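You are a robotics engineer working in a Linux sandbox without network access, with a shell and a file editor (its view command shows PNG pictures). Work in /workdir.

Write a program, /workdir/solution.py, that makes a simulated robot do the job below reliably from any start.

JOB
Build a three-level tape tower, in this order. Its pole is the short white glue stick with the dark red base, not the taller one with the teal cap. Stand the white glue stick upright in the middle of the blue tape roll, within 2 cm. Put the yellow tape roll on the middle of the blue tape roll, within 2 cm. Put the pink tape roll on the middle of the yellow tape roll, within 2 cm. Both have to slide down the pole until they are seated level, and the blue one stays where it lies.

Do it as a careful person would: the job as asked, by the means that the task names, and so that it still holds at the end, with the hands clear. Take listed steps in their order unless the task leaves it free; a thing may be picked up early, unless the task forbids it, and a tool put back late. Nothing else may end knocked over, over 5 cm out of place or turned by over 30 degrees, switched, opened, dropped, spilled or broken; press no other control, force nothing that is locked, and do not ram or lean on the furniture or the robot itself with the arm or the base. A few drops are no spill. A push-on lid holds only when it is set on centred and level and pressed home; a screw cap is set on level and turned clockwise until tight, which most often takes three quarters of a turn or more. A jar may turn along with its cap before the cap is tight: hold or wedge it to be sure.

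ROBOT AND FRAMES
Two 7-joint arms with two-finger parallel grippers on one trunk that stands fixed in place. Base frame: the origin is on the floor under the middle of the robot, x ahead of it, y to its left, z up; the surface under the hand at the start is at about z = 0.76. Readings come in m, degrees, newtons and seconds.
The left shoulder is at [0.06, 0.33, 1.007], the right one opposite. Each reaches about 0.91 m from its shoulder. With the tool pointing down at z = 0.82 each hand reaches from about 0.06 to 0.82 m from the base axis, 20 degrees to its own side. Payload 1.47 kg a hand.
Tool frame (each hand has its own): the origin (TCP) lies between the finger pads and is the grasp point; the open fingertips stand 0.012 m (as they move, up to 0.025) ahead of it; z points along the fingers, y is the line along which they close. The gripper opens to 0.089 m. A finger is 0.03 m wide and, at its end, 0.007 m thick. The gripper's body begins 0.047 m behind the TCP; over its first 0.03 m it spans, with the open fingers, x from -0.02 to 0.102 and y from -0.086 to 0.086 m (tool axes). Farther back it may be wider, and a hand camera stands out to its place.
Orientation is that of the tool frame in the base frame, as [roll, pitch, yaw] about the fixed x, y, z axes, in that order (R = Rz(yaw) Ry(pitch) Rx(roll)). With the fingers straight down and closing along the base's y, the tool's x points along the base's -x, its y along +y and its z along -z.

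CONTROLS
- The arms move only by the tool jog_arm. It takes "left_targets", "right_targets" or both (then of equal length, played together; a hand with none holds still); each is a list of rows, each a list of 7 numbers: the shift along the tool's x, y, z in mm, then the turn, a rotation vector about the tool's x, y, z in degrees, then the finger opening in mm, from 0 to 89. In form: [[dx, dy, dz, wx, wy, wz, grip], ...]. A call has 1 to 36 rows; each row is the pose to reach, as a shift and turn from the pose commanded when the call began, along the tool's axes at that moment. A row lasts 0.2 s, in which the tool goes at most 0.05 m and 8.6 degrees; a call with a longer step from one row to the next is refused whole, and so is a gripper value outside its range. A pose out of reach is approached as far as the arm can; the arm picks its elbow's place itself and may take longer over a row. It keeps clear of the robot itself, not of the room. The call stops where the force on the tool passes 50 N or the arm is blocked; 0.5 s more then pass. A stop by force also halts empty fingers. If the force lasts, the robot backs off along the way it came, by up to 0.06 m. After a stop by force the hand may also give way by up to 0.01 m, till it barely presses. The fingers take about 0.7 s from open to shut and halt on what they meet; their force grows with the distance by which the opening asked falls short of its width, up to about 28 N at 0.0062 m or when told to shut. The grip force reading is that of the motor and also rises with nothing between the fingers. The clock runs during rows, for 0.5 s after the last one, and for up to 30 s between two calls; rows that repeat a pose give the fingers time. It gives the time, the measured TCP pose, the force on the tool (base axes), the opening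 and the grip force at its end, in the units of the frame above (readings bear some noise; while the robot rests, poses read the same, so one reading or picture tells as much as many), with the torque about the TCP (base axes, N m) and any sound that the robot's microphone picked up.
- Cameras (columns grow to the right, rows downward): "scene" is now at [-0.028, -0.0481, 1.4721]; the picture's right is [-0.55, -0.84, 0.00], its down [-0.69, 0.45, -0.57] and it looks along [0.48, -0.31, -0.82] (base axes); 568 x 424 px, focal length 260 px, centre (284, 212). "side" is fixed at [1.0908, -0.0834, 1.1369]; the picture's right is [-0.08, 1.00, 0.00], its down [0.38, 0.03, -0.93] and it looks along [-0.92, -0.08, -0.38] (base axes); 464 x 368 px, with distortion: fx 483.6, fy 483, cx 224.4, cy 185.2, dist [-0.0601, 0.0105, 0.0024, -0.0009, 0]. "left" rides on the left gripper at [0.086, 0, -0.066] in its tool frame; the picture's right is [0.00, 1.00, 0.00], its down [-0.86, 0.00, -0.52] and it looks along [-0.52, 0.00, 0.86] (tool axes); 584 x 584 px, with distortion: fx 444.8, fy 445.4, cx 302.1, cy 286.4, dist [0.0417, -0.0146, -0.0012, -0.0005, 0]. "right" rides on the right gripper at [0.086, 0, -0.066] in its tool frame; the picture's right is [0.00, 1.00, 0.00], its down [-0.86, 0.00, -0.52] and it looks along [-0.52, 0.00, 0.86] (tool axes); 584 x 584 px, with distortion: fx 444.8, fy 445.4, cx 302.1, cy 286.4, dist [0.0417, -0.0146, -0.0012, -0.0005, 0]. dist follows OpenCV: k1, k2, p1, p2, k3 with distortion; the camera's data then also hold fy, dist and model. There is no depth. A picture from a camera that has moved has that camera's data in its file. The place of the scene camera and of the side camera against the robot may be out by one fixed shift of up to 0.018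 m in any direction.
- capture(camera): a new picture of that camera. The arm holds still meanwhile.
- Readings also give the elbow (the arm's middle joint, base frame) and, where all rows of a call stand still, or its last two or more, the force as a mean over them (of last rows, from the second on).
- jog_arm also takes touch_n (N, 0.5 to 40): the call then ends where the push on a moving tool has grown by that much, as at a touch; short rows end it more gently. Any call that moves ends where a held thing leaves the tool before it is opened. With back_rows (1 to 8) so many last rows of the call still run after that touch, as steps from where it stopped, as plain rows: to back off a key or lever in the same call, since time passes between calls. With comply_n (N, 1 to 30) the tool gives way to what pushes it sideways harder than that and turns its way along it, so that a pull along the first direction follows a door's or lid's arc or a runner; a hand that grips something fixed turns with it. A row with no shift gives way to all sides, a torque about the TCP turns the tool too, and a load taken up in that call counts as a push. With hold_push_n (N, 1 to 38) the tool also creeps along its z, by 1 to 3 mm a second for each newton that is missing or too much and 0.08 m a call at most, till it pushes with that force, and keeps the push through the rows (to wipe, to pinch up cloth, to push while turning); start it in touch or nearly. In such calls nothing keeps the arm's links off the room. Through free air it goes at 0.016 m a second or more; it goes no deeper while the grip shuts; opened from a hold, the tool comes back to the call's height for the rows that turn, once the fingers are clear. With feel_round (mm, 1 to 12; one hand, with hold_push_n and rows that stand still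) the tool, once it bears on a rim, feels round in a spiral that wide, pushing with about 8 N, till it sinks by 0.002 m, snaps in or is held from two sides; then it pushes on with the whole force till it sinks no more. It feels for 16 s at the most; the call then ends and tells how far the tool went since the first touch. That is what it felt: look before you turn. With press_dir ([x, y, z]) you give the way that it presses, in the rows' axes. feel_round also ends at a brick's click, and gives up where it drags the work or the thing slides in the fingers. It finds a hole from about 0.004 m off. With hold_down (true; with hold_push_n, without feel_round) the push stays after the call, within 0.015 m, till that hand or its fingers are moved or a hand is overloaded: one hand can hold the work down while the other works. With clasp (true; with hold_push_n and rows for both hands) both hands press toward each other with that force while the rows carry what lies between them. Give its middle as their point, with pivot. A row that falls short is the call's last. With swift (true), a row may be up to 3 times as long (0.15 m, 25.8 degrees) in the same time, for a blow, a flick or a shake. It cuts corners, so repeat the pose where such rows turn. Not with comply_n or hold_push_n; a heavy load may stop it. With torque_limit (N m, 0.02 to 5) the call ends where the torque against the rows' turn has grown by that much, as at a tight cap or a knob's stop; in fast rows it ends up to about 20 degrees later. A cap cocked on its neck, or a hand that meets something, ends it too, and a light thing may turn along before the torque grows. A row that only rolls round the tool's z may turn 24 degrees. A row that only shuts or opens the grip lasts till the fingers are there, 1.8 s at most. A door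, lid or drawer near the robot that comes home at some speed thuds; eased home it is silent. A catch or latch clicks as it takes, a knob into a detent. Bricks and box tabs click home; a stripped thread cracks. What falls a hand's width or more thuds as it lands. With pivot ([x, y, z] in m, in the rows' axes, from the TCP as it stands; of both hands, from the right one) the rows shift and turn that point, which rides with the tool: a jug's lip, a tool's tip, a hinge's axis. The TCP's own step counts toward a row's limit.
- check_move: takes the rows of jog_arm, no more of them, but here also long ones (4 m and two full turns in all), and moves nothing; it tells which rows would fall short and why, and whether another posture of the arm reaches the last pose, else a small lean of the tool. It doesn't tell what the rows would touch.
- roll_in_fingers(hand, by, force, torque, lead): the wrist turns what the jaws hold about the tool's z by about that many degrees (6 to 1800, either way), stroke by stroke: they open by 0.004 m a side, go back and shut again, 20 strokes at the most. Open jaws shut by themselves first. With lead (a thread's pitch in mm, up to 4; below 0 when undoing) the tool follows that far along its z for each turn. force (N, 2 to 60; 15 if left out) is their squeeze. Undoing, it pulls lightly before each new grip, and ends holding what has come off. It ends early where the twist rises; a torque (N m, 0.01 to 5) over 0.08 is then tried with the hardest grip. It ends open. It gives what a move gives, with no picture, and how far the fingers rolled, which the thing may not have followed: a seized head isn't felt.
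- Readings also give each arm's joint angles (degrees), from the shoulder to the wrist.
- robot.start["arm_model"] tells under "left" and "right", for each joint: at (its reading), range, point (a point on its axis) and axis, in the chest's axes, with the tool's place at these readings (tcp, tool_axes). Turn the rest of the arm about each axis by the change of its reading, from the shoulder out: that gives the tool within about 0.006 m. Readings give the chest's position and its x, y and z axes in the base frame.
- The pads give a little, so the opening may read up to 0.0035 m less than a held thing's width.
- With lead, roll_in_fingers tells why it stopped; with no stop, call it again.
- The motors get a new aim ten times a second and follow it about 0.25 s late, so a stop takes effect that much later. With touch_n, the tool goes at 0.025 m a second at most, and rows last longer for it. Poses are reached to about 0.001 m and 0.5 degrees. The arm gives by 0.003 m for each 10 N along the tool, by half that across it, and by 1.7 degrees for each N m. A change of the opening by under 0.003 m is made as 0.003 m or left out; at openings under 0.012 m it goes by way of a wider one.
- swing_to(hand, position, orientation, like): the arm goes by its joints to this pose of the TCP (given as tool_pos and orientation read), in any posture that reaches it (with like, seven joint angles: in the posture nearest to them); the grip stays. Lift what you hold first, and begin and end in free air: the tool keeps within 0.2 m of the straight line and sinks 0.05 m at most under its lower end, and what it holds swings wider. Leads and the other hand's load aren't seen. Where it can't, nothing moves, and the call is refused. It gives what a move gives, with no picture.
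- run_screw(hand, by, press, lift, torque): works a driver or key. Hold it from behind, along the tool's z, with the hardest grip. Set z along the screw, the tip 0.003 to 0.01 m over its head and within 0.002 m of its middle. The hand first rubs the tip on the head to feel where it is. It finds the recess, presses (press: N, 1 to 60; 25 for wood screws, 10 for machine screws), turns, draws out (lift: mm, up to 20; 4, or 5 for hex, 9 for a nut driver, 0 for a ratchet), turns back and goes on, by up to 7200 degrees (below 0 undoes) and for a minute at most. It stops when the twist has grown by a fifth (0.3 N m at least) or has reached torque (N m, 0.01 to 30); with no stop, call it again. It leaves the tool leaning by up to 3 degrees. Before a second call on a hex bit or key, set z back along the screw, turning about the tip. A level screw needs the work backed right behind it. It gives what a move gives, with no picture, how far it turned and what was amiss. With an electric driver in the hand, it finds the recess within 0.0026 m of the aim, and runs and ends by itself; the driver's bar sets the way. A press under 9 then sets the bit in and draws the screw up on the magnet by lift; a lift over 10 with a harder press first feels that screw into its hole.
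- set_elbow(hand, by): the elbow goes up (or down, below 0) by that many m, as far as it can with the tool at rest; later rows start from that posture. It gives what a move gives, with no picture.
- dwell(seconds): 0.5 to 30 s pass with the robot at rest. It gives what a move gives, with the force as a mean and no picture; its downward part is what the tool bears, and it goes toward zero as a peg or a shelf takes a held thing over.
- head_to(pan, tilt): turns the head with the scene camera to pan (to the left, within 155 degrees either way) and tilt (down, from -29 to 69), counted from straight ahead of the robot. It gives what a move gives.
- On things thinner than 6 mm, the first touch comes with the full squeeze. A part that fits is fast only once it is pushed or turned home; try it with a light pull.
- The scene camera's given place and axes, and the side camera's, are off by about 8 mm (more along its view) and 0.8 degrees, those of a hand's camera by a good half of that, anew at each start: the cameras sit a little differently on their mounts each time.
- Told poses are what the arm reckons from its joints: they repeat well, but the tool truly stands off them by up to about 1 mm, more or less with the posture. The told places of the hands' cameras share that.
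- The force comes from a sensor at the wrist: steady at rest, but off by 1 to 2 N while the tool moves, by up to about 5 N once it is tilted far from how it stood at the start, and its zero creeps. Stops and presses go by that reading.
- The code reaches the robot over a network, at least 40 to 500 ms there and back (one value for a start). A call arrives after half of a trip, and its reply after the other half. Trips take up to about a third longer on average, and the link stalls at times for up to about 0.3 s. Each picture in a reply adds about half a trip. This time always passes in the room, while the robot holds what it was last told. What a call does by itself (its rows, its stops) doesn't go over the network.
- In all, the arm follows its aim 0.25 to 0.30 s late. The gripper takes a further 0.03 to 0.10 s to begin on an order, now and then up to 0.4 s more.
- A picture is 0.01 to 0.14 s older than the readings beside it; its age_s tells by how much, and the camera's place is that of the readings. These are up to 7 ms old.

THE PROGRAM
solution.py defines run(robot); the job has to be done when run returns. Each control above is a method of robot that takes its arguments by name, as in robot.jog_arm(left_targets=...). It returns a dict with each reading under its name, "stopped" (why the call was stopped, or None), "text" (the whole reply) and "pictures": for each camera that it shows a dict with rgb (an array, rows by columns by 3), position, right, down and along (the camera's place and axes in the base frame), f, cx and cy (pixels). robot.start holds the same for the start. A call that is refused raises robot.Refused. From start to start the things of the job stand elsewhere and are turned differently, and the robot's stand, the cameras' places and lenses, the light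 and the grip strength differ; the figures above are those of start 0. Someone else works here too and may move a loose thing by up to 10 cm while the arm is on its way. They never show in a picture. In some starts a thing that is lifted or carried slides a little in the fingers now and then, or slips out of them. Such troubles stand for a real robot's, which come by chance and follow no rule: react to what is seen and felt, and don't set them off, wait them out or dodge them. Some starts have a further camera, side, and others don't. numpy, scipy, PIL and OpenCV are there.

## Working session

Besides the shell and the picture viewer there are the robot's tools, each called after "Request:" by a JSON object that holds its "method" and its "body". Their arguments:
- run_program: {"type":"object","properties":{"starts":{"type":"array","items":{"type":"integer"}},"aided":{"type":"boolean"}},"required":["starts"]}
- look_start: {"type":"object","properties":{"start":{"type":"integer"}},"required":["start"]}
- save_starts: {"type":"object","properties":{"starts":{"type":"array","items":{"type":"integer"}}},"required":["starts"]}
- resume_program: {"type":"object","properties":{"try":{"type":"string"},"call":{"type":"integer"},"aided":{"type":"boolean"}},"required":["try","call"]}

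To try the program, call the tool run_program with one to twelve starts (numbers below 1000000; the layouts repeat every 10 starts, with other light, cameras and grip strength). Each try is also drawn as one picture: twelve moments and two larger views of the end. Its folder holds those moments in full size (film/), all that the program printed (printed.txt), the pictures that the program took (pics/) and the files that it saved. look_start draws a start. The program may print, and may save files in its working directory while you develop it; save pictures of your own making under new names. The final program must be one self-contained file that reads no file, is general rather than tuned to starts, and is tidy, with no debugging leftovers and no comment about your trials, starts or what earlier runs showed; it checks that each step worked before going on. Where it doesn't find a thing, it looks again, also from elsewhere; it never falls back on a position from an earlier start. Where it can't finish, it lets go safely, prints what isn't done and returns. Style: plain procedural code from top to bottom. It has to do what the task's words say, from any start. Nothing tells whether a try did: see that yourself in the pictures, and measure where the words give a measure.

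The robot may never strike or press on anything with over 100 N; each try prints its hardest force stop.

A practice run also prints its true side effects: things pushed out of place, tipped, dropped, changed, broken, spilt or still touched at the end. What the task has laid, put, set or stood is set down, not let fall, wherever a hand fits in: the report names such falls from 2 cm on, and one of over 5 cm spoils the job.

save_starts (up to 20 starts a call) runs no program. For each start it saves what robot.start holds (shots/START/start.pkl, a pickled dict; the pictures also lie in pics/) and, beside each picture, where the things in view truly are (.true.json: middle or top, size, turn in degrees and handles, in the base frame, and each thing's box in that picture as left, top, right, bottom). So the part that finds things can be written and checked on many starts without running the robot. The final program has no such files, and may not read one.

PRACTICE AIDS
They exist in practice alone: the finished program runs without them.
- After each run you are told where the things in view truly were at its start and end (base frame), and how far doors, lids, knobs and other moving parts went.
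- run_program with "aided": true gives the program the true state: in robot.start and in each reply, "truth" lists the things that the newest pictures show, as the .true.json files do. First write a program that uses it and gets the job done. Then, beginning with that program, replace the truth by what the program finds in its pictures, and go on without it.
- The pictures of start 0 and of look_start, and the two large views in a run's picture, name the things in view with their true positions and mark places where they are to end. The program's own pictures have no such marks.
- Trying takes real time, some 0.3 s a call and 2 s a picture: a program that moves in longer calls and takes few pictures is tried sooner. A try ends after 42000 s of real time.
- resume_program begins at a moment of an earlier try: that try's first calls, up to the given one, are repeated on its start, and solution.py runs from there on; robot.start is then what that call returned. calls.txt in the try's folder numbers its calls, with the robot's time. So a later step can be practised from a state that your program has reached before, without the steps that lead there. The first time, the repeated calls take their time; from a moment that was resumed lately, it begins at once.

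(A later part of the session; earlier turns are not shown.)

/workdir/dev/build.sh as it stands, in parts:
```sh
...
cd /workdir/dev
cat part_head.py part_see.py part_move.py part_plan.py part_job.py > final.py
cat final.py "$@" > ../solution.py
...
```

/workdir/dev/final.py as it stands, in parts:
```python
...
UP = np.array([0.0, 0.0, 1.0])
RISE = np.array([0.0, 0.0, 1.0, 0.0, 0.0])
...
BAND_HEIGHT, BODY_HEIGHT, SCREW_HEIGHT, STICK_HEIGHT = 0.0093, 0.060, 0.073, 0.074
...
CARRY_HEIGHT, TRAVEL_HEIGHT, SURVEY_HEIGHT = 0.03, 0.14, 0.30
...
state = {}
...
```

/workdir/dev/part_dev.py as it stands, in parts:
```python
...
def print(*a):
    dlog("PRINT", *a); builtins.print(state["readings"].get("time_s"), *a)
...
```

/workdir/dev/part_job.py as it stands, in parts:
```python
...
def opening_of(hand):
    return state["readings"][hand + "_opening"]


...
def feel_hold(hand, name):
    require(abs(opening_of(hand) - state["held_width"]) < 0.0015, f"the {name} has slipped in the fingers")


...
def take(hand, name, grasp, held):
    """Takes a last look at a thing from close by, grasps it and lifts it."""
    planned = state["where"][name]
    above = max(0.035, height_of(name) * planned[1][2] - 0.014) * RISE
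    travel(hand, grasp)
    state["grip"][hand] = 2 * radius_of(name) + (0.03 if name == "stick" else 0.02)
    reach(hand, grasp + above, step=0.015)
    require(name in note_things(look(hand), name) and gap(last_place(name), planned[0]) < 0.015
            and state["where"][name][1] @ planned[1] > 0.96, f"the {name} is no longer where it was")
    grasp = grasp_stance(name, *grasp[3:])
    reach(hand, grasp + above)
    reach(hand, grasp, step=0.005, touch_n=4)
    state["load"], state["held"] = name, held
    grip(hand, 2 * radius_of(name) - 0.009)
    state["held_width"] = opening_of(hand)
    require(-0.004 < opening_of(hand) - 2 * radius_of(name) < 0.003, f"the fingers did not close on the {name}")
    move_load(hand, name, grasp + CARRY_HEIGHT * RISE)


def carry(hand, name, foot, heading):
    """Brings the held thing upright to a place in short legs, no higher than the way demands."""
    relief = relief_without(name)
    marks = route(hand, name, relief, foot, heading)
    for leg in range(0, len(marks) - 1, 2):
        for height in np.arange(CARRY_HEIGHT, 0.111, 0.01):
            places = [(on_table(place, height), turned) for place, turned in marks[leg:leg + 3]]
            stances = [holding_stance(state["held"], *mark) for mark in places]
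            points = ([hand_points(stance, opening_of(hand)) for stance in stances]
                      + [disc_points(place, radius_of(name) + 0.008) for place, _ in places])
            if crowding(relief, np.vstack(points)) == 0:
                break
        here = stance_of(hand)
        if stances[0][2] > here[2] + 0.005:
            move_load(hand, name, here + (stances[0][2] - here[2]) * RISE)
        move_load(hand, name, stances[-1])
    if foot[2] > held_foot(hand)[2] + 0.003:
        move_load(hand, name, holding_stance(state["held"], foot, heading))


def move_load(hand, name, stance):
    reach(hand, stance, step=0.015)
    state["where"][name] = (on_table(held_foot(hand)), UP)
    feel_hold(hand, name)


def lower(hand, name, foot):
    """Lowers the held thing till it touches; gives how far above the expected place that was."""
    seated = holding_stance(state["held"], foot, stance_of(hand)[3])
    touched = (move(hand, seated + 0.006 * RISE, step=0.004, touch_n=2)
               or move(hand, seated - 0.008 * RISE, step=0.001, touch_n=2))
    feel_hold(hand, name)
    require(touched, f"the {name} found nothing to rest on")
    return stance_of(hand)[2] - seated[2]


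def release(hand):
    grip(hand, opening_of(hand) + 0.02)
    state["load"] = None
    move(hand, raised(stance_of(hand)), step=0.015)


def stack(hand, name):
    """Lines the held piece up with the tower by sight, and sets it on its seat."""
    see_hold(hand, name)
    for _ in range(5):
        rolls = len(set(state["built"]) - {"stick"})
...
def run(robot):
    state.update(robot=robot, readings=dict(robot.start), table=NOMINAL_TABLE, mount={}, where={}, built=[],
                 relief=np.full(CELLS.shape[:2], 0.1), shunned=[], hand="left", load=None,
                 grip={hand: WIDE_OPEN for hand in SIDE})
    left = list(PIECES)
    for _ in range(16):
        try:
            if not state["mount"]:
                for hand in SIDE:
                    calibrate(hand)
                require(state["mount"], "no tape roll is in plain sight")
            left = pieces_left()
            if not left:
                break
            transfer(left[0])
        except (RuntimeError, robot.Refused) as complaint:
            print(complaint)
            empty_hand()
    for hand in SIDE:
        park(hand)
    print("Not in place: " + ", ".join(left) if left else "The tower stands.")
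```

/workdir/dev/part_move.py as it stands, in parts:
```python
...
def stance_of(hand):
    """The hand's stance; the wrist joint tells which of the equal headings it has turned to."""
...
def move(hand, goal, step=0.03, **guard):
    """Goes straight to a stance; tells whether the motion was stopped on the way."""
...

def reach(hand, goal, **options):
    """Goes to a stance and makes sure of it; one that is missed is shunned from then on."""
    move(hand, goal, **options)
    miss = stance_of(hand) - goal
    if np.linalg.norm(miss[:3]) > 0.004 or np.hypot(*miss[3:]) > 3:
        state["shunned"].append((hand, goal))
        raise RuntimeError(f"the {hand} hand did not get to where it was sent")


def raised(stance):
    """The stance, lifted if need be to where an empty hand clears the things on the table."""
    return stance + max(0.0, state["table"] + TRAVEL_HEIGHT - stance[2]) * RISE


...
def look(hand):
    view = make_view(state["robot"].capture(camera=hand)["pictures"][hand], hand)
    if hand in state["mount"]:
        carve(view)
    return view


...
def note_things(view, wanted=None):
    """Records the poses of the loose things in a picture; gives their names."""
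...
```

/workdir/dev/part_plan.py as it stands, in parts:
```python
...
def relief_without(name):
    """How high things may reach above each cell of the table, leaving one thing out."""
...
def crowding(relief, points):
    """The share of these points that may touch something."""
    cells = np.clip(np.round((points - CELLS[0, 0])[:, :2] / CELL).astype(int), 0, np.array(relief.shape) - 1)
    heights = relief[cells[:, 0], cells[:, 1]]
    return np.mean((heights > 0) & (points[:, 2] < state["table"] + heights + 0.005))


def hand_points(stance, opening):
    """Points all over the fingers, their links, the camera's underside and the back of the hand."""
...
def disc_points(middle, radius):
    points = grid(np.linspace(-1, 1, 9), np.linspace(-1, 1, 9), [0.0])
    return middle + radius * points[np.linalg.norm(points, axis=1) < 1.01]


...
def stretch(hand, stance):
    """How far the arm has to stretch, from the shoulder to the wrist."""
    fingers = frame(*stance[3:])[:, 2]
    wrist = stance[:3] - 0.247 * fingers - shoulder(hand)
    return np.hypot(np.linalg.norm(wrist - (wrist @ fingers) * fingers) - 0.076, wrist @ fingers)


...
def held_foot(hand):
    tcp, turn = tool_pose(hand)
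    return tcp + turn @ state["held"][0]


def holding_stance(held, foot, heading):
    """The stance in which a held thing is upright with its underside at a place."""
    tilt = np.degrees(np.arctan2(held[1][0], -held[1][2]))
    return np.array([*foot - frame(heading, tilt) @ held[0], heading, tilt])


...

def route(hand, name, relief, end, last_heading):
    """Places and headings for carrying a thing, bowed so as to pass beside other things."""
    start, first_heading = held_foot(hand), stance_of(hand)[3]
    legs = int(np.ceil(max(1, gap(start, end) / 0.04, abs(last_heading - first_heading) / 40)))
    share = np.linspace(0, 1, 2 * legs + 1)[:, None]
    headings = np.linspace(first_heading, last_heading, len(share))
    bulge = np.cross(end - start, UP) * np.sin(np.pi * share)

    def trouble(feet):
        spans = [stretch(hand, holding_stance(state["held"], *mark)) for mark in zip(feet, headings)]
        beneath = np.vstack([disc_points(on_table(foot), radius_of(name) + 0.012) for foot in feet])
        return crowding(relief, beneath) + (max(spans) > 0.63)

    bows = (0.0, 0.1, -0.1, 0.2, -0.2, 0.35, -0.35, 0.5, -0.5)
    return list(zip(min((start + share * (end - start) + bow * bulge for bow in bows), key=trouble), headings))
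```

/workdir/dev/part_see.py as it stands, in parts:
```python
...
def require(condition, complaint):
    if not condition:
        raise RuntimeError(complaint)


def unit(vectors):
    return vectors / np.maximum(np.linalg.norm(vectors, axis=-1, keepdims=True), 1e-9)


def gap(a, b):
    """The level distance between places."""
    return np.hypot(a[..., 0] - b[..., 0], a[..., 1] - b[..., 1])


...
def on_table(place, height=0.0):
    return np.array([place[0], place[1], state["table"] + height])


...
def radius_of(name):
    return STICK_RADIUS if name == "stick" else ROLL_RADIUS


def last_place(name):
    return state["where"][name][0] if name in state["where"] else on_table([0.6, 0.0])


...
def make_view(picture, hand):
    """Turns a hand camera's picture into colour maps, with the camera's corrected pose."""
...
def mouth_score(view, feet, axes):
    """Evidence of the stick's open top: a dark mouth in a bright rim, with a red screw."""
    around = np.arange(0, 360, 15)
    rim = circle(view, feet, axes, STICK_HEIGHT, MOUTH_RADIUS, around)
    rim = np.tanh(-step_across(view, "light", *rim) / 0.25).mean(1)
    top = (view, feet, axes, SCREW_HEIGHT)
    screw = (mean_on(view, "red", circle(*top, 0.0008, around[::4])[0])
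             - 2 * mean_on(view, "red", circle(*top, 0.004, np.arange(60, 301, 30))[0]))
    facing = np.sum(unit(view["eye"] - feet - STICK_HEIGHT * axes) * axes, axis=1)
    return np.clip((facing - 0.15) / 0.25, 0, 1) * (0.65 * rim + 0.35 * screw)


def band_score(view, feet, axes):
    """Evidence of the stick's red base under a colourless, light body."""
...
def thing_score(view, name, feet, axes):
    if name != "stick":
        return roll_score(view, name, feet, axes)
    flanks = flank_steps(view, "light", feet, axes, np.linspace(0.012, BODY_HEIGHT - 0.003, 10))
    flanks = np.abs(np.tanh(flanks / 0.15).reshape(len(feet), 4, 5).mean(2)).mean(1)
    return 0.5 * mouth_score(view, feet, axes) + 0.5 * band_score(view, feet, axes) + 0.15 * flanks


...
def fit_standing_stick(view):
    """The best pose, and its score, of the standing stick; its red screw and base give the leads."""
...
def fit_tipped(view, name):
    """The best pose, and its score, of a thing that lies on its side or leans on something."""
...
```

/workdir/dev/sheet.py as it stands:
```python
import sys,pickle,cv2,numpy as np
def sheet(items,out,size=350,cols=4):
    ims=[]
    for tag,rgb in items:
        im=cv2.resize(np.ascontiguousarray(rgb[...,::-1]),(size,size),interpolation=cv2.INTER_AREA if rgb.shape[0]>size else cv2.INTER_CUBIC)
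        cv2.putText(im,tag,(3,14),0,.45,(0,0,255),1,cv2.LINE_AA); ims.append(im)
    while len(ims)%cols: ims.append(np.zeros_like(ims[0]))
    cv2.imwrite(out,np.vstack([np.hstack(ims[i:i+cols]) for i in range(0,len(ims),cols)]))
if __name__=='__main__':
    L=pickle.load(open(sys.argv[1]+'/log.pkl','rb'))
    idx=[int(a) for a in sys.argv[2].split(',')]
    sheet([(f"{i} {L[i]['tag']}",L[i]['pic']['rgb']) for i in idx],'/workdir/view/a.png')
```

```bash
cd /workdir && for s in 21 24; do grep -v "where {\|fit_tipped\|note_things" runs/009_start$s/detail.txt | grep -B9 -A5 "PRINT the \(left\|right\) hand did not" | sed -e "s/, ('yellow.*//" -e 's/ F \[[^]]*\]//' | cut -c1-170 | tail -18; echo ======; done; grep -v "where {\|fit_tipped\|note_things" runs/009_start22/detail.txt | grep -B4 -A3 "has slipped" | sed -e "s/, ('yellow.*//" -e 's/ F \[[^]]*\]//' | cut -c1-170; python3 dev/sheet.py runs/009_start21 14,15,16,17,30,31,33,34
```

```text
 #94 pic 29 pieces_left>look_at [('stick', [0.625, -0.006, 0.77], 90)
* read_tower [3] -> True 0.1s
--
  #108 175.6 l n12 [0.6313 0.0144 0.8983] [-179  -60 -108] j [ -19   56   48   79   25   63 -106] o 0.0888  
  #109 177.7 l n7 [0.6308 0.0158 0.8214] [ 180  -60 -108] j [ -17   64   46   78   23   59 -111] o 0.0489  
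 #110 pic 35 transfer>take [('stick', [0.625, -0.006, 0.77], 90)
  #111 179.3 l n2 [0.6318 0.0137 0.8212] [ 179  -60 -107] j [ -17   64   45   78   23   59 -110] o 0.0489  
  #112 181.8 l n9 [0.6317 0.0142 0.7855] [-179  -60 -108] j [ -16   68   44   76   22   58 -113] o 0.0489  
  #113 183.3 l n2 [0.6317 0.0141 0.7855] [-179  -60 -108] j [ -16   68   44   76   22   58 -113] o 0.0188  
  #114 184.7 l n4 [0.6315 0.0136 0.8164] [ 180  -60 -108] j [ -16   64   44   78   25   59 -112] o 0.0188  
  #115 186.1 l n3 [0.6311 0.0134 0.846 ] [ 180  -60 -108] j [ -17   60   45   79   25   60 -110] o 0.0188  
  #116 189.2 l n14 [ 0.6223 -0.0331  0.8454] [-180   16  -78] j [ 37  71   0  24 -11  97 -41] o 0.0188  
PRINT the left hand did not get to where it was sent
 #117 pic 36 empty_hand>see_hold [('stick', [0.62, -0.023, 0.822], 15)
* find_held ['stick'] -> [[0.0138, 0.0002, 0.0604], [-0.6051, -0.0091, -0.7961]] 0.3s
PRINT there is no room to put the stick down
  #118 193.5 l n28 [ 0.6226 -0.0333  0.8219] [-180   16  -78] j [ 37  69  -1  32  -9  91 -41] o 0.0188 stopped in row 14 (left hand): the force on the tool changed by as 
  #119 194.8 l n2 [ 0.6225 -0.0332  0.8219] [-180   16  -78] j [ 37  69  -1  32  -9  91 -41] o 0.0388  
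======
  #86 141.4 r n7 [ 0.6359 -0.1242  0.8224] [-180  -60   88] j [-149  -48  142   98   91   85 -136] o 0.0487  
 #87 pic 31 transfer>take [('stick', [0.637, -0.103, 0.77], 90)
  #88 142.8 r n2 [ 0.6356 -0.1239  0.8213] [-180  -60   88] j [-149  -48  142   98   92   85 -136] o 0.0487  
  #89 145.0 r n8 [ 0.6353 -0.1237  0.7871] [180 -60  88] j [-149  -52  142   97   94   84 -139] o 0.0487  
  #90 146.4 r n2 [ 0.6353 -0.1237  0.7871] [180 -60  88] j [-149  -52  142   97   94   84 -139] o 0.0188  
  #91 147.6 r n3 [ 0.6358 -0.1247  0.8165] [-180  -60   88] j [-149  -48  142   98   92   85 -136] o 0.0188  
  #92 149.0 r n4 [ 0.6358 -0.1245  0.8473] [-180  -60   88] j [-148  -45  140   98   90   85 -134] o 0.0188  
  #93 152.1 r n14 [ 0.6456 -0.0673  0.8456] [180  20  58] j [-143  -77  123   20   42  107  -40] o 0.0188  
PRINT the right hand did not get to where it was sent
 #94 pic 32 empty_hand>see_hold [('stick', [0.638, -0.079, 0.822], 8)
* find_held ['stick'] -> [[0.0134, -0.0005, 0.0599], [-0.5358, -0.0033, -0.8443]] 0.2s
  #95 153.3 r n6 [ 0.6463 -0.0674  0.8465] [180  20  58] j [-143  -77  123   21   41  107  -40] o 0.0188  
PRINT the right hand did not get to where it was sent
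  #96 156.8 r n28 [ 0.6456 -0.0676  0.822 ] [-180   20   58] j [-138  -76  123   31   41  101  -43] o 0.0188 stopped in row 15 (right hand): the force on the tool changed
  #97 158.1 r n2 [ 0.6456 -0.0676  0.822 ] [-180   20   58] j [-138  -76  123   31   41  101  -43] o 0.0389  
  #98 159.6 r n7 [ 0.6433 -0.0683  0.8669] [-180   20   58] j [-146  -69  156   27   11  103  -36] o 0.0389  
  #99 160.6 r n3 [ 0.6422 -0.069   0.8825] [180  20  58] j [-147  -69  156   23   10  106  -35] o 0.0887  
  #100 163.0 r n8 [ 0.4899 -0.1336  0.8989] [-180  -19   25] j [-97   8 120 140 -15  26  11] o 0.0887  
======
  #54 93.9 l n4 [0.5145 0.0344 0.8185] [-180  -60   -5] j [107  59 -61 143  14 -29  58] o 0.0187  
  #55 95.1 l n3 [0.5141 0.0342 0.8484] [-180  -60   -5] j [110  54 -65 145  13 -26  55] o 0.0187  
  #56 98.7 l n15 [0.5768 0.0504 0.8494] [180  30  34] j [ 36  48 -28  71  42  89  37] o 0.0187  
  #57 100.6 l n7 [0.5558 0.0679 0.8489] [180  30  72] j [ 48  31 -35 104  54  64  57] o 0.0167  
PRINT the stick has slipped in the fingers
 #58 pic 17 empty_hand>see_hold [('stick', [0.554, 0.054, 0.798], 4)
* find_held ['stick'] -> [[0.0313, 0.0044, 0.0861], [-0.5169, -0.0415, -0.8551]] 0.2s
  #59 102.4 l n4 [0.558  0.069  0.8561] [-180   31   72] j [ 46  31 -35 103  54  67  57] o 0.0165  
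--
  #73 124.1 l n3 [0.556  0.0524 0.8506] [-180    0  -29] j [ 57  30 -33 101  19  54 -12] o 0.0187  
 #74 pic 21 transfer>stack>stack>see_hold [('stick', [0.555, 0.053, 0.827], 0)
* find_held ['stick'] -> [[-0.0016, -0.001, 0.062], [-0.0069, 0.006, -1.0]] 0.3s
  #75 126.4 l n4 [0.5275 0.0697 0.8526] [180   0 -12] j [ 64  25 -38 110  20  52   4] o 0.0167  
PRINT the stick has slipped in the fingers
 #76 pic 22 empty_hand>see_hold [('stick', [0.537, 0.065, 0.798], 4)
* find_held ['stick'] -> [[-0.0012, -0.0004, 0.0972], [0.0794, -0.0074, -0.9968]] 0.3s
  #77 128.5 l n5 [0.5186 0.0704 0.8637] [-180   -4  -12] j [ 69  20 -41 117  16  45   7] o 0.0167  
```

View /workdir/view/a.png

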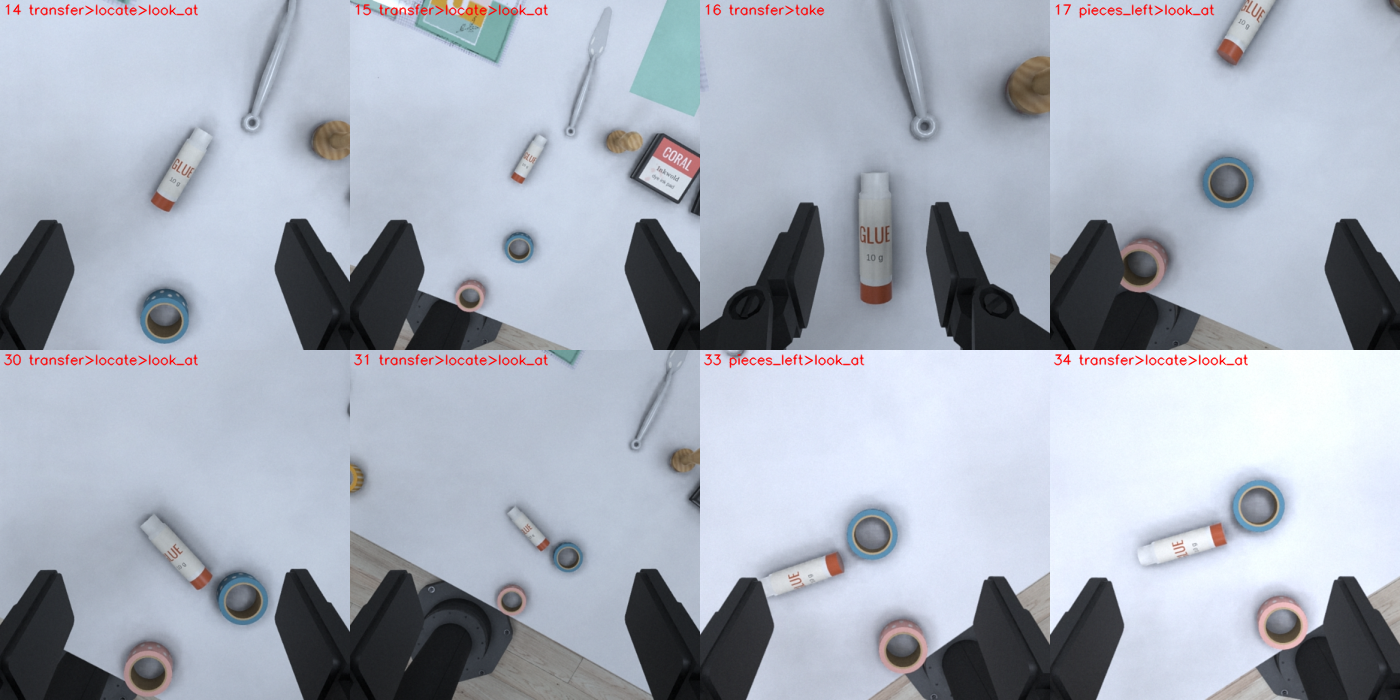

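```bash
cd /workdir/dev && cat > ed.py <<'E'
def sub(path,old,new):
    s=open(path).read(); assert old in s,(path,old[:60]); open(path,'w').write(s.replace(old,new,1))
def between(path,a,b,new):
    s=open(path).read(); i=s.index(a); j=s.index(b,i) if b else len(s); open(path,'w').write(s[:i]+new+s[j:])
E
python3 - <<'E'
from ed import *
sub('part_see.py','''    facing = np.sum(unit(view["eye"] - feet - STICK_HEIGHT * axes) * axes, axis=1)
    return np.clip((facing - 0.15) / 0.25, 0, 1) * (0.65 * rim + 0.35 * screw)
''','''    return 0.65 * rim + 0.35 * screw
''')
sub('part_see.py','''    return 0.5 * mouth_score(view, feet, axes) + 0.5 * band_score(view, feet, axes) + 0.15 * flanks
''','''    facing = np.sum(unit(view["eye"] - feet - STICK_HEIGHT * axes) * axes, axis=1)
    shown = np.clip((facing - 0.15) / 0.35, 0, 1)
    return (0.5 * shown * mouth_score(view, feet, axes) + (0.7 - 0.2 * shown) * band_score(view, feet, axes)
            + 0.15 * flanks)
''')
between('part_move.py','def reach(','def raised(','''def confirm(hand, goal):
    """Makes sure that the hand is in a stance; one that it missed is shunned from then on."""
    miss = stance_of(hand) - goal
    if np.linalg.norm(miss[:3]) > 0.004 or np.hypot(*miss[3:]) > 3:
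        state["shunned"].append((hand, goal))
        raise RuntimeError(f"the {hand} hand did not get to where it was sent")


def reach(hand, goal, **options):
    move(hand, goal, **options)
    confirm(hand, goal)


''')
between('part_plan.py','def route(',None,'''def route(hand, name, relief, end, heading):
    """Stances at table level along which to carry a thing, bowed so as to pass beside others."""
    start, here = held_foot(hand), stance_of(hand)
    turn = holding_stance(state["held"], end, heading)[3:] - here[3:]
    legs = int(np.ceil(max(1, gap(start, end) / 0.04, np.hypot(*turn) / 45)))
    shares = np.linspace(0, 1, 2 * legs + 1)
    routes = []
    for bow in (0.0, 0.1, -0.1, 0.2, -0.2, 0.35, -0.35, 0.5, -0.5):
        feet = [on_table(start + share * (end - start) + bow * np.sin(np.pi * share) * np.cross(end - start, UP))
                for share in shares]
        stances = np.array([holding_stance(state["held"], foot, here[3] + share * turn[0])
                            for foot, share in zip(feet, shares)])
        stances[:, 4] = here[4] + shares * turn[1]
        beneath = np.array([disc_points(foot, radius_of(name) + 0.01) for foot in feet])
        trouble = crowding(relief, np.vstack(beneath)) + (max(stretch(hand, stance) for stance in stances) > 0.63)
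        routes.append((trouble, stances, beneath))
    return min(routes, key=lambda option: option[0])[1:]


''')
between('part_job.py','def carry(','def lower(','''def move_load(hand, name, stance):
    move(hand, stance, step=0.015)
    state["where"][name] = (on_table(held_foot(hand)), UP)
    feel_hold(hand, name)
    confirm(hand, stance)


def carry(hand, name, foot, heading):
    """Brings the held thing upright to a place in short legs, no higher than the way demands."""
    relief = relief_without(name)
    stances, beneath = route(hand, name, relief, foot, heading)
    for first in range(0, len(stances) - 1, 2):
        leg = slice(first, first + 3)
        points = np.vstack([hand_points(stance, opening_of(hand)) for stance in stances[leg]] + list(beneath[leg]))
        height = CARRY_HEIGHT
        while height < 0.105 and crowding(relief, points + height * UP) > 0:
            height += 0.01
        climb = stances[first][2] + height - stance_of(hand)[2]
        if climb > 0.005:
            move_load(hand, name, stance_of(hand) + climb * RISE)
        move_load(hand, name, stances[first + 2] + height * RISE)
    if foot[2] > held_foot(hand)[2] + 0.003:
        move_load(hand, name, holding_stance(state["held"], foot, heading))


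''')
sub('part_job.py','''    require(name in note_things(look(hand), name) and gap(last_place(name), planned[0]) < 0.015
            and state["where"][name][1] @ planned[1] > 0.96, f"the {name} is no longer where it was")
''','''    if name not in note_things(look(hand), name):
        state["shunned"].append((hand, grasp))
        raise RuntimeError(f"the {name} is not to be seen under the hand")
    require(gap(last_place(name), planned[0]) < 0.015 and state["where"][name][1] @ planned[1] > 0.96,
            f"the {name} is no longer where it was")
''')
sub('part_job.py','for _ in range(16):','for _ in range(25):')
E
./build.sh part_dev.py part_fault.py mode.py
cat > t7.py <<'E'
import sys,glob,pickle,collections,time
exec(open('/workdir/dev/final.py').read())
def tr(e,n):
    t=[t for t in e['truth'] if t['name'].startswith({'stick':'empty'}.get(n,n+' washi'))]
    return t[0] if t else None
R=collections.defaultdict(list); chroma=[]
for d in sorted(sum([glob.glob(f'/workdir/runs/{a}*') for a in sys.argv[1:]],[])):
    L=pickle.load(open(d+'/log.pkl','rb')); S=pickle.load(open(d+'/state.pkl','rb')); state.update(S)
    for i,e in enumerate(L):
        if e['load'] or 'stick' in e['built'] or (i%2 and 'calib' in e['tag'] and 'look_at' not in e['tag']): continue
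        T=tr(e,'stick'); v=make_view(e['pic'],e['hand'])
        kind='none' if T is None else 'up' if T['tilt']<5 else 'lying' if T['tilt']>70 else 'lean'
        for fit,(p,m) in (('stand',fit_standing_stick(v)),('tipped',fit_tipped(v,'stick'))):
            if p is None: continue
            err=999 if T is None else np.linalg.norm(p[0]+.037*p[1]-T['centre'])*1000
            R[kind,fit,'hit' if err<8 else 'near' if err<60 else 'far'].append((m,min(err,99),d[-11:]+':'+str(i)))
for k in sorted(R):
    a=np.array([r[:2] for r in R[k]]); print(*k,len(a),'score',np.percentile(a[:,0],[0,10,50,90,100]).round(2),'err',np.percentile(a[:,1],[50,100]).round(1),min(R[k])[2],max(R[k])[2])
E
python3 t7.py 008_start1[01569] 009
```

```text
939 final.py
lying stand far 4 score [0.13 0.13 0.14 0.16 0.17] err [99. 99.] 009_start24:28 009_start21:32
lying stand near 40 score [0.11 0.13 0.17 0.29 0.34] err [39.1 60. ] 009_start21:23 009_start24:26
lying tipped far 7 score [0.12 0.16 0.21 0.22 0.23] err [99. 99.] 009_start21:32 009_start22:13
lying tipped hit 39 score [0.39 0.49 0.55 0.63 0.66] err [2.5 3.9] 009_start21:25 009_start21:34
up stand far 13 score [0.06 0.09 0.15 0.23 0.26] err [99. 99.] 009_start24:2 008_start19:5
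up stand hit 61 score [0.19 0.27 0.54 0.65 0.74] err [1.1 3.9] 009_start21:10 009_start22:6
up tipped far 80 score [0.   0.   0.19 0.26 0.31] err [99. 99.] 008_start10:0 009_start22:5
up tipped hit 5 score [0.2  0.2  0.22 0.23 0.24] err [6.8 7.7] 008_start19:17 009_start21:43
up tipped near 11 score [0.15 0.15 0.17 0.24 0.27] err [29.6 44.8] 008_start15:2 009_start21:38
```

```bash
cd /workdir/dev && cat build.sh && cat part_head.py part_see.py
```

```text
#!/bin/bash
# build.sh [extra parts...]  -> ../solution.py
cd /workdir/dev
cat part_head.py part_see.py part_move.py part_plan.py part_job.py > final.py
cat final.py "$@" > ../solution.py
python3 -m py_compile ../solution.py && wc -l final.py; rm -rf ../__pycache__
"""Builds a tape tower: the glue stick into the blue roll, then the yellow and the pink roll over it.

Lengths are in metres and angles in degrees. A thing's pose is a pair: the middle of its
underside and its axis. A hand's stance is five numbers: the place of its TCP, its heading (the
side that its camera is on) and its tilt (how far the fingers lean toward that side).
A step that finds something amiss raises RuntimeError; run() then empties the hand and looks anew.
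"""
import cv2
import numpy as np
from scipy.optimize import least_squares
from scipy.spatial.transform import Rotation

UP = np.array([0.0, 0.0, 1.0])
RISE = np.array([0.0, 0.0, 1.0, 0.0, 0.0])
SIDE = {"left": 1.0, "right": -1.0}

ROLL_RADIUS, CORE_RADIUS, HOLE_RADIUS, ROLL_HEIGHT = 0.0212, 0.017, 0.0152, 0.015
STICK_RADIUS, MOUTH_RADIUS = 0.0095, 0.0074
BAND_HEIGHT, BODY_HEIGHT, SCREW_HEIGHT, STICK_HEIGHT = 0.0093, 0.060, 0.073, 0.074
ROLLS = ("blue", "yellow", "pink", "green")
PIECES = ("stick", "yellow", "pink")

# Colours as log(red / green) and log(blue / green) against the white of the table,
# then the share of that colour which is still too pale to count.
TINTS = {"blue": (-0.36, 0.10, 0.0), "yellow": (0.29, -0.79, 0.38), "pink": (0.26, -0.05, 0.0),
         "green": (-0.28, -0.10, 0.0), "red": (0.62, -0.18, 0.15)}

GOOD_FIT = 0.42
NOMINAL_TABLE = 0.76
CARRY_HEIGHT, TRAVEL_HEIGHT, SURVEY_HEIGHT = 0.03, 0.14, 0.30
STANDOFF = 0.04
WIDE_OPEN = 0.089
CELL = 0.005
CELLS = np.stack(np.meshgrid(np.arange(0.3, 1.0, CELL), np.arange(-0.6, 0.6, CELL), 0.0, indexing="ij"), -1)[:, :, 0]

state = {}


# ---------------------------------------------------------------- small helpers

def require(condition, complaint):
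    if not condition:
        raise RuntimeError(complaint)


def unit(vectors):
    return vectors / np.maximum(np.linalg.norm(vectors, axis=-1, keepdims=True), 1e-9)


def gap(a, b):
    """The level distance between places."""
    return np.hypot(a[..., 0] - b[..., 0], a[..., 1] - b[..., 1])


def bearing(angle):
    return np.array([np.cos(np.radians(angle)), np.sin(np.radians(angle)), 0.0])


def grid(*ranges):
    return np.stack(np.meshgrid(*ranges, indexing="ij"), -1).reshape(-1, len(ranges))


def on_table(place, height=0.0):
    return np.array([place[0], place[1], state["table"] + height])


def height_of(name):
    return STICK_HEIGHT if name == "stick" else ROLL_HEIGHT


def radius_of(name):
    return STICK_RADIUS if name == "stick" else ROLL_RADIUS


def last_place(name):
    return state["where"][name][0] if name in state["where"] else on_table([0.6, 0.0])


def middle_of(name):
    foot, axis = state["where"][name]
    return foot + height_of(name) / 2 * axis


# ---------------------------------------------------------------- pictures

def tint_map(chroma, name):
    """How much each pixel has the named colour, from 0 to 1."""
    red, blue, pale = TINTS[name]
    size = np.hypot(red, blue)
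    strength = (chroma[0] * red + chroma[1] * blue) / size ** 2
    stray = (chroma[0] * blue - chroma[1] * red) / size / (0.04 + 0.16 * size)
    excess = np.clip(strength - (3.0 if name == "red" else 1.5), 0, None) / 0.3
    share = np.clip((strength - pale) / (0.9 - pale), 0, 1)
    return (share * np.exp(-0.5 * (stray ** 2 + excess ** 2))).astype(np.float32)


def make_view(picture, hand):
    """Turns a hand camera's picture into colour maps, with the camera's corrected pose."""
    rgb = picture["rgb"].astype(np.float32)
    some = rgb[::4, ::4].reshape(-1, 3)
    white = np.median(some[some.sum(1) >= np.percentile(some.sum(1), 70)], axis=0)
    log = np.log(cv2.GaussianBlur(rgb, (0, 0), 0.7) / white + 0.03)
    chroma = [cv2.GaussianBlur(log[..., k] - log[..., 1], (0, 0), 0.7) for k in (0, 2)]
    view = {name: tint_map(chroma, name) for name in TINTS}
    view["light"] = log.mean(2)
    view["colour"] = np.hypot(*chroma)
    edges = np.abs(cv2.GaussianBlur(view["light"], (0, 0), 1.2) - cv2.GaussianBlur(view["light"], (0, 0), 3))
    plain = ((view["colour"] < 0.1) & (view["light"] > -0.6) & (edges < 0.025)).astype(np.uint8)
    _, labels = cv2.connectedComponents(cv2.erode(plain, np.ones((3, 3))))
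    view["bare"] = (labels == 1 + np.bincount(labels.ravel(), minlength=2)[1:].argmax()).astype(np.float32)
    view["lens"] = np.array([[picture["f"], 0, picture["cx"]],
                             [0, picture.get("fy", picture["f"]), picture["cy"]], [0, 0, 1]])
    view["dist"] = np.array(picture.get("dist", np.zeros(5)), float)
    view["told"] = (np.array(picture["position"]),
                    np.array([picture["right"], picture["down"], picture["along"]]))
    view["eye"], view["axes"] = corrected(view["told"], state["mount"].get(hand, np.zeros(6)))
    return view


def corrected(told, mount):
    """A camera's place and axes, given its mount's shift and turn in the camera's own frame."""
    eye, axes = told
    return eye + mount[:3] @ axes, Rotation.from_rotvec(mount[3:]).as_matrix() @ axes


def pixels(view, points):
    local = ((points - view["eye"]) @ view["axes"].T).astype(np.float32)
    depth = np.maximum(local[..., 2], 1e-3)
    x, y = np.clip(local[..., 0] / depth, -1.2, 1.2), np.clip(local[..., 1] / depth, -1.2, 1.2)
    k1, k2, p1, p2, k3 = view["dist"].tolist()
    (fx, _, cx), (_, fy, cy), _ = view["lens"].tolist()
    r2 = x * x + y * y
    gain = 1 + r2 * (k1 + r2 * (k2 + r2 * k3))
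    return (cx + fx * (x * gain + 2 * p1 * x * y + p2 * (r2 + 2 * x * x)),
            cy + fy * (y * gain + p1 * (r2 + 2 * y * y) + 2 * p2 * x * y))


def sample(view, channel, points):
    """The values of a map where a table of points appears; NaN outside the picture."""
    return cv2.remap(view[channel], *pixels(view, points), cv2.INTER_LINEAR, borderValue=np.nan)


def cast(view, pixel, height):
    """The point at this height that is seen at a pixel."""
    x, y = cv2.undistortPoints(np.array([[pixel]], float), view["lens"], view["dist"])[0, 0]
    ray = np.array([x, y, 1.0]) @ view["axes"]
    return view["eye"] + ray * (height - view["eye"][2]) / min(ray[2], -1e-3)


def patches(view, name, least, most, strength=0.45):
    """The middle pixels of the patches of a colour whose area on the table is within bounds."""
    _, _, stats, middles = cv2.connectedComponentsWithStats((view[name] > strength).astype(np.uint8))
    found = []
    for k in 1 + np.argsort(-stats[1:, 4])[:60]:
        spot = cast(view, middles[k], state["table"])
        area = stats[k, 4] * ((spot - view["eye"]) @ view["axes"][2] / view["lens"][0, 0]) ** 2
        if least < area < most and spot[0] > 0.2 and np.hypot(*spot[:2]) < 1.1:
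            found.append(middles[k])
    return found


# ---------------------------------------------------------------- fitting shapes

def circle(view, feet, axes, height, radius, angles):
    """Points and tangents of a circle about each pose's axis; angle 0 faces the camera."""
    across = unit(np.cross(axes, view["eye"] - feet) + 1e-8)[:, None]
    toward = np.cross(across, axes[:, None])
    cos, sin = np.cos(np.radians(angles))[:, None], np.sin(np.radians(angles))[:, None]
    middles = feet[:, None] + axes[:, None] * np.reshape(height, (-1, 1))
    return middles + radius * (toward * cos + across * sin), across * cos - toward * sin


def step_across(view, channel, points, tangents):
    """How much higher a map is just inside an outline than just outside it."""
    rays = points - view["eye"]
    width = np.maximum(0.0003, 1.3 * np.linalg.norm(rays, axis=-1, keepdims=True) / view["lens"][0, 0])
    out = unit(np.cross(rays, tangents)) * width
    return np.nan_to_num(sample(view, channel, points - out) - sample(view, channel, points + out))


def flank_steps(view, channel, feet, axes, heights):
    """The steps of a map across the stick's two long sides at these heights."""
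    sides = np.repeat([1, -1], len(heights))
    points, _ = circle(view, feet, axes, np.tile(heights, 2), STICK_RADIUS, 87 * sides)
    return step_across(view, channel, points, axes[:, None] * sides[:, None])


def mean_on(view, channel, points):
    return np.nan_to_num(sample(view, channel, points)).mean(1)


def roll_score(view, name, feet, axes):
    """How well a roll of this colour at each pose explains the picture; near 1 at the best."""
    around, near = np.arange(0, 360, 12), np.arange(-66, 67, 12)
    top = (view, feet, axes, ROLL_HEIGHT)
    face = (mean_on(view, name, circle(*top, (CORE_RADIUS + ROLL_RADIUS) / 2, around)[0])
            - mean_on(view, name, circle(*top, HOLE_RADIUS - 0.002, around)[0]))
    core = -step_across(view, name, *circle(*top, CORE_RADIUS, around)).mean(1)
    back = step_across(view, name, *circle(*top, ROLL_RADIUS, np.arange(90, 271, 12))).mean(1)
    front = step_across(view, name, *circle(view, feet, axes, 0.0, ROLL_RADIUS, near)).mean(1)
    hole = np.clip(-step_across(view, "light", *circle(*top, HOLE_RADIUS, near + 180)), -0.6, 0.6).mean(1)
    return 0.3 * face + 0.35 * core + 0.25 * back + 0.1 * front + 0.3 * hole


def mouth_score(view, feet, axes):
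    """Evidence of the stick's open top: a dark mouth in a bright rim, with a red screw."""
    around = np.arange(0, 360, 15)
    rim = circle(view, feet, axes, STICK_HEIGHT, MOUTH_RADIUS, around)
    rim = np.tanh(-step_across(view, "light", *rim) / 0.25).mean(1)
    top = (view, feet, axes, SCREW_HEIGHT)
    screw = (mean_on(view, "red", circle(*top, 0.0008, around[::4])[0])
             - 2 * mean_on(view, "red", circle(*top, 0.004, np.arange(60, 301, 30))[0]))
    return 0.65 * rim + 0.35 * screw


def band_score(view, feet, axes):
    """Evidence of the stick's red base under a colourless, light body."""
    near = np.arange(-66, 67, 12)
    wall = (view, feet, axes)
    lower = step_across(view, "red", *circle(*wall, 0.0, STICK_RADIUS, near)).mean(1)
    upper = -step_across(view, "red", *circle(*wall, BAND_HEIGHT, STICK_RADIUS, near)).mean(1)
    middle = mean_on(view, "red", circle(*wall, BAND_HEIGHT / 2, STICK_RADIUS, near)[0])
    ends = flank_steps(view, "red", feet, axes, np.linspace(0.002, BAND_HEIGHT - 0.002, 3)).mean(1)
    body = circle(*wall, np.linspace(0.013, 0.022, 4), STICK_RADIUS, [-30, 30, -10, 10])[0]
    stained = np.clip(mean_on(view, "colour", body) - 0.15, 0, 0.5)
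    return 0.3 * lower + 0.3 * upper + 0.2 * middle + 0.3 * ends - stained


def thing_score(view, name, feet, axes):
    if name != "stick":
        return roll_score(view, name, feet, axes)
    flanks = flank_steps(view, "light", feet, axes, np.linspace(0.012, BODY_HEIGHT - 0.003, 10))
    flanks = np.abs(np.tanh(flanks / 0.15).reshape(len(feet), 4, 5).mean(2)).mean(1)
    facing = np.sum(unit(view["eye"] - feet - STICK_HEIGHT * axes) * axes, axis=1)
    shown = np.clip((facing - 0.15) / 0.35, 0, 1)
    return (0.5 * shown * mouth_score(view, feet, axes) + (0.7 - 0.2 * shown) * band_score(view, feet, axes)
            + 0.15 * flanks)


def best_fit(score, poses_of, guesses, rounds=10):
    """Breeds the best rows of parameters among the guesses; gives the winner's pose and score."""
    random = np.random.default_rng(0)
    marks = np.concatenate([score(*poses_of(part)) for part in np.array_split(guesses, len(guesses) // 3000 + 1)])
    for _ in range(rounds):
        keep = np.argsort(-marks)[:20]
        guesses, marks = guesses[keep], marks[keep]
        parent, a, b, c, d = random.integers(len(keep), size=(5, 100))
        young = (guesses[parent // 3] + random.normal(0, 0.4, (100, 1)) * (guesses[a] - guesses[b])
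                 + random.normal(0, 0.2, (100, 1)) * (guesses[c] - guesses[d]))
        guesses, marks = np.vstack([guesses, young]), np.concatenate([marks, score(*poses_of(young))])
    feet, axes = poses_of(guesses[[marks.argmax()]])
    return (feet[0], axes[0]), float(marks.max())


def fit_upright(score, seeds, span, pitch):
    """The best upright pose near any of the seeds, at that seed's height."""
    if not len(seeds):
        return None, 0.0
    steps = np.arange(-span, span + 1e-6, pitch)
    guesses = (np.array(seeds)[:, None] + grid(steps, steps, [0.0])).reshape(-1, 3)
    return best_fit(score, lambda rows: (rows, np.tile(UP, (len(rows), 1))), guesses)


def fit_flat_roll(view, name, level):
    """The best pose, and its score, of a roll that lies flat on so many other rolls."""
    top = state["table"] + (level + 1) * ROLL_HEIGHT
    seeds = [cast(view, pixel, top) - ROLL_HEIGHT * UP for pixel in patches(view, name, 1.0e-4, 4e-3)[:6]]
    return fit_upright(lambda *poses: roll_score(view, name, *poses), seeds, 0.014, 0.002)


def fit_standing_stick(view):
    """The best pose, and its score, of the standing stick; its red screw and base give the leads."""
    seeds = []
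    for pixel in patches(view, "red", 2e-6, 4e-4) + patches(view, "red", 2e-6, 1e-4, 0.15):
        seeds.append(cast(view, pixel, state["table"] + SCREW_HEIGHT) - SCREW_HEIGHT * UP)
        band = cast(view, pixel, state["table"] + BAND_HEIGHT / 2) - BAND_HEIGHT / 2 * UP
        seeds.append(band + 0.007 * unit((band - view["eye"]) * [1, 1, 0]))
    return fit_upright(lambda *poses: thing_score(view, "stick", *poses), seeds, 0.003, 0.001)


def fit_tipped(view, name):
    """The best pose, and its score, of a thing that lies on its side or leans on something."""
    radius, shifts, around = radius_of(name), np.linspace(-0.003, 0.003, 3), np.arange(0, 360, 6)

    def poses_of(rows):
        toward, lean = np.radians(rows[:, 2]), np.radians(np.clip(rows[:, 3], 14, 105))
        axes = np.column_stack([np.sin(lean) * np.cos(toward), np.sin(lean) * np.sin(toward), np.cos(lean)])
        heights = state["table"] + radius * np.sin(lean) + height_of(name) * np.maximum(0, -np.cos(lean))
        return np.column_stack([rows[:, :2] - BAND_HEIGHT / 2 * axes[:, :2], heights]), axes

    if name == "stick":
        leads = [(cast(view, pixel, state["table"] + radius), [90]) for pixel in patches(view, "red", 5e-5, 8e-4)[:8]]
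        leads.append((last_place("blue"), np.arange(15, 46, 3)))
    else:
        leads = [(cast(view, pixel, state["table"] + radius), [20, 30, 45, 60, 90])
                 for pixel in patches(view, name, 1.0e-4, 4e-3)[:4]]
        shifts, around = np.linspace(-0.012, 0.012, 7), around[::2]
    if not leads:
        return None, 0.0
    guesses = np.vstack([grid(place[0] + shifts, place[1] + shifts, around, leans) for place, leans in leads])
    return best_fit(lambda *poses: thing_score(view, name, *poses), poses_of, guesses, rounds=20)


def find_thing(view, name, maybe_tipped):
    """The pose of a thing on the table, or None."""
    pose, mark = fit_standing_stick(view) if name == "stick" else fit_flat_roll(view, name, 0)
    if maybe_tipped:
        tipped, other_mark = fit_tipped(view, name)
        if other_mark > mark + 0.02:
            pose, mark = tipped, other_mark
    return pose if mark > GOOD_FIT else None


def find_pole(view, place):
    """The pose of the stick if it stands upright in the hole of the roll at this place, or None."""
    pose, mark = fit_upright(lambda *poses: mouth_score(view, *poses), [on_table(place)], 0.012, 0.001)
    return pose if mark > 0.5 and gap(pose[0], place) < 0.009 else None


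def find_held(view, name, tool, expected):
    """The pose of a held thing in the tool's frame, or None; it may have slid or swivelled."""
    tcp, turn = tool
    foot, axis = expected
    half = height_of(name) / 2
    pitch = np.arctan2(axis[0], -axis[2])
    across = np.cross(axis, [0, 1, 0])

    def poses_of(rows):
        axes = unit(np.column_stack([np.sin(pitch + rows[:, 3]), rows[:, 4], -np.cos(pitch + rows[:, 3])]))
        middles = foot + half * axis + rows[:, :1] * axis + rows[:, 1:2] * across
        middles[:, 1] = rows[:, 2]
        return tcp + (middles - half * axes) @ turn.T, axes @ turn.T

    def score(feet, axes):
        stray = np.abs(((feet - tcp) @ turn - foot) @ across)
        return thing_score(view, name, feet, axes) - np.minimum(10 * stray, 0.05)

    random = np.random.default_rng(0)
    guesses = random.normal(0, [0.003, 0.003, 0.0008, 0.06, 0.01], (12000, 5))
    guesses[2000:7000, 0] = random.uniform(-half - 0.012, 0.0, 5000)
    guesses[7000:] = random.uniform([-half - 0.012, -0.012, -0.002, -0.5, -0.04],
                                    [0.006, 0.012, 0.002, 0.5, 0.04], (5000, 5))
    (found, pointing), mark = best_fit(score, poses_of, guesses, rounds=25)
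    return ((found - tcp) @ turn, pointing @ turn) if mark > 0.33 else None
```

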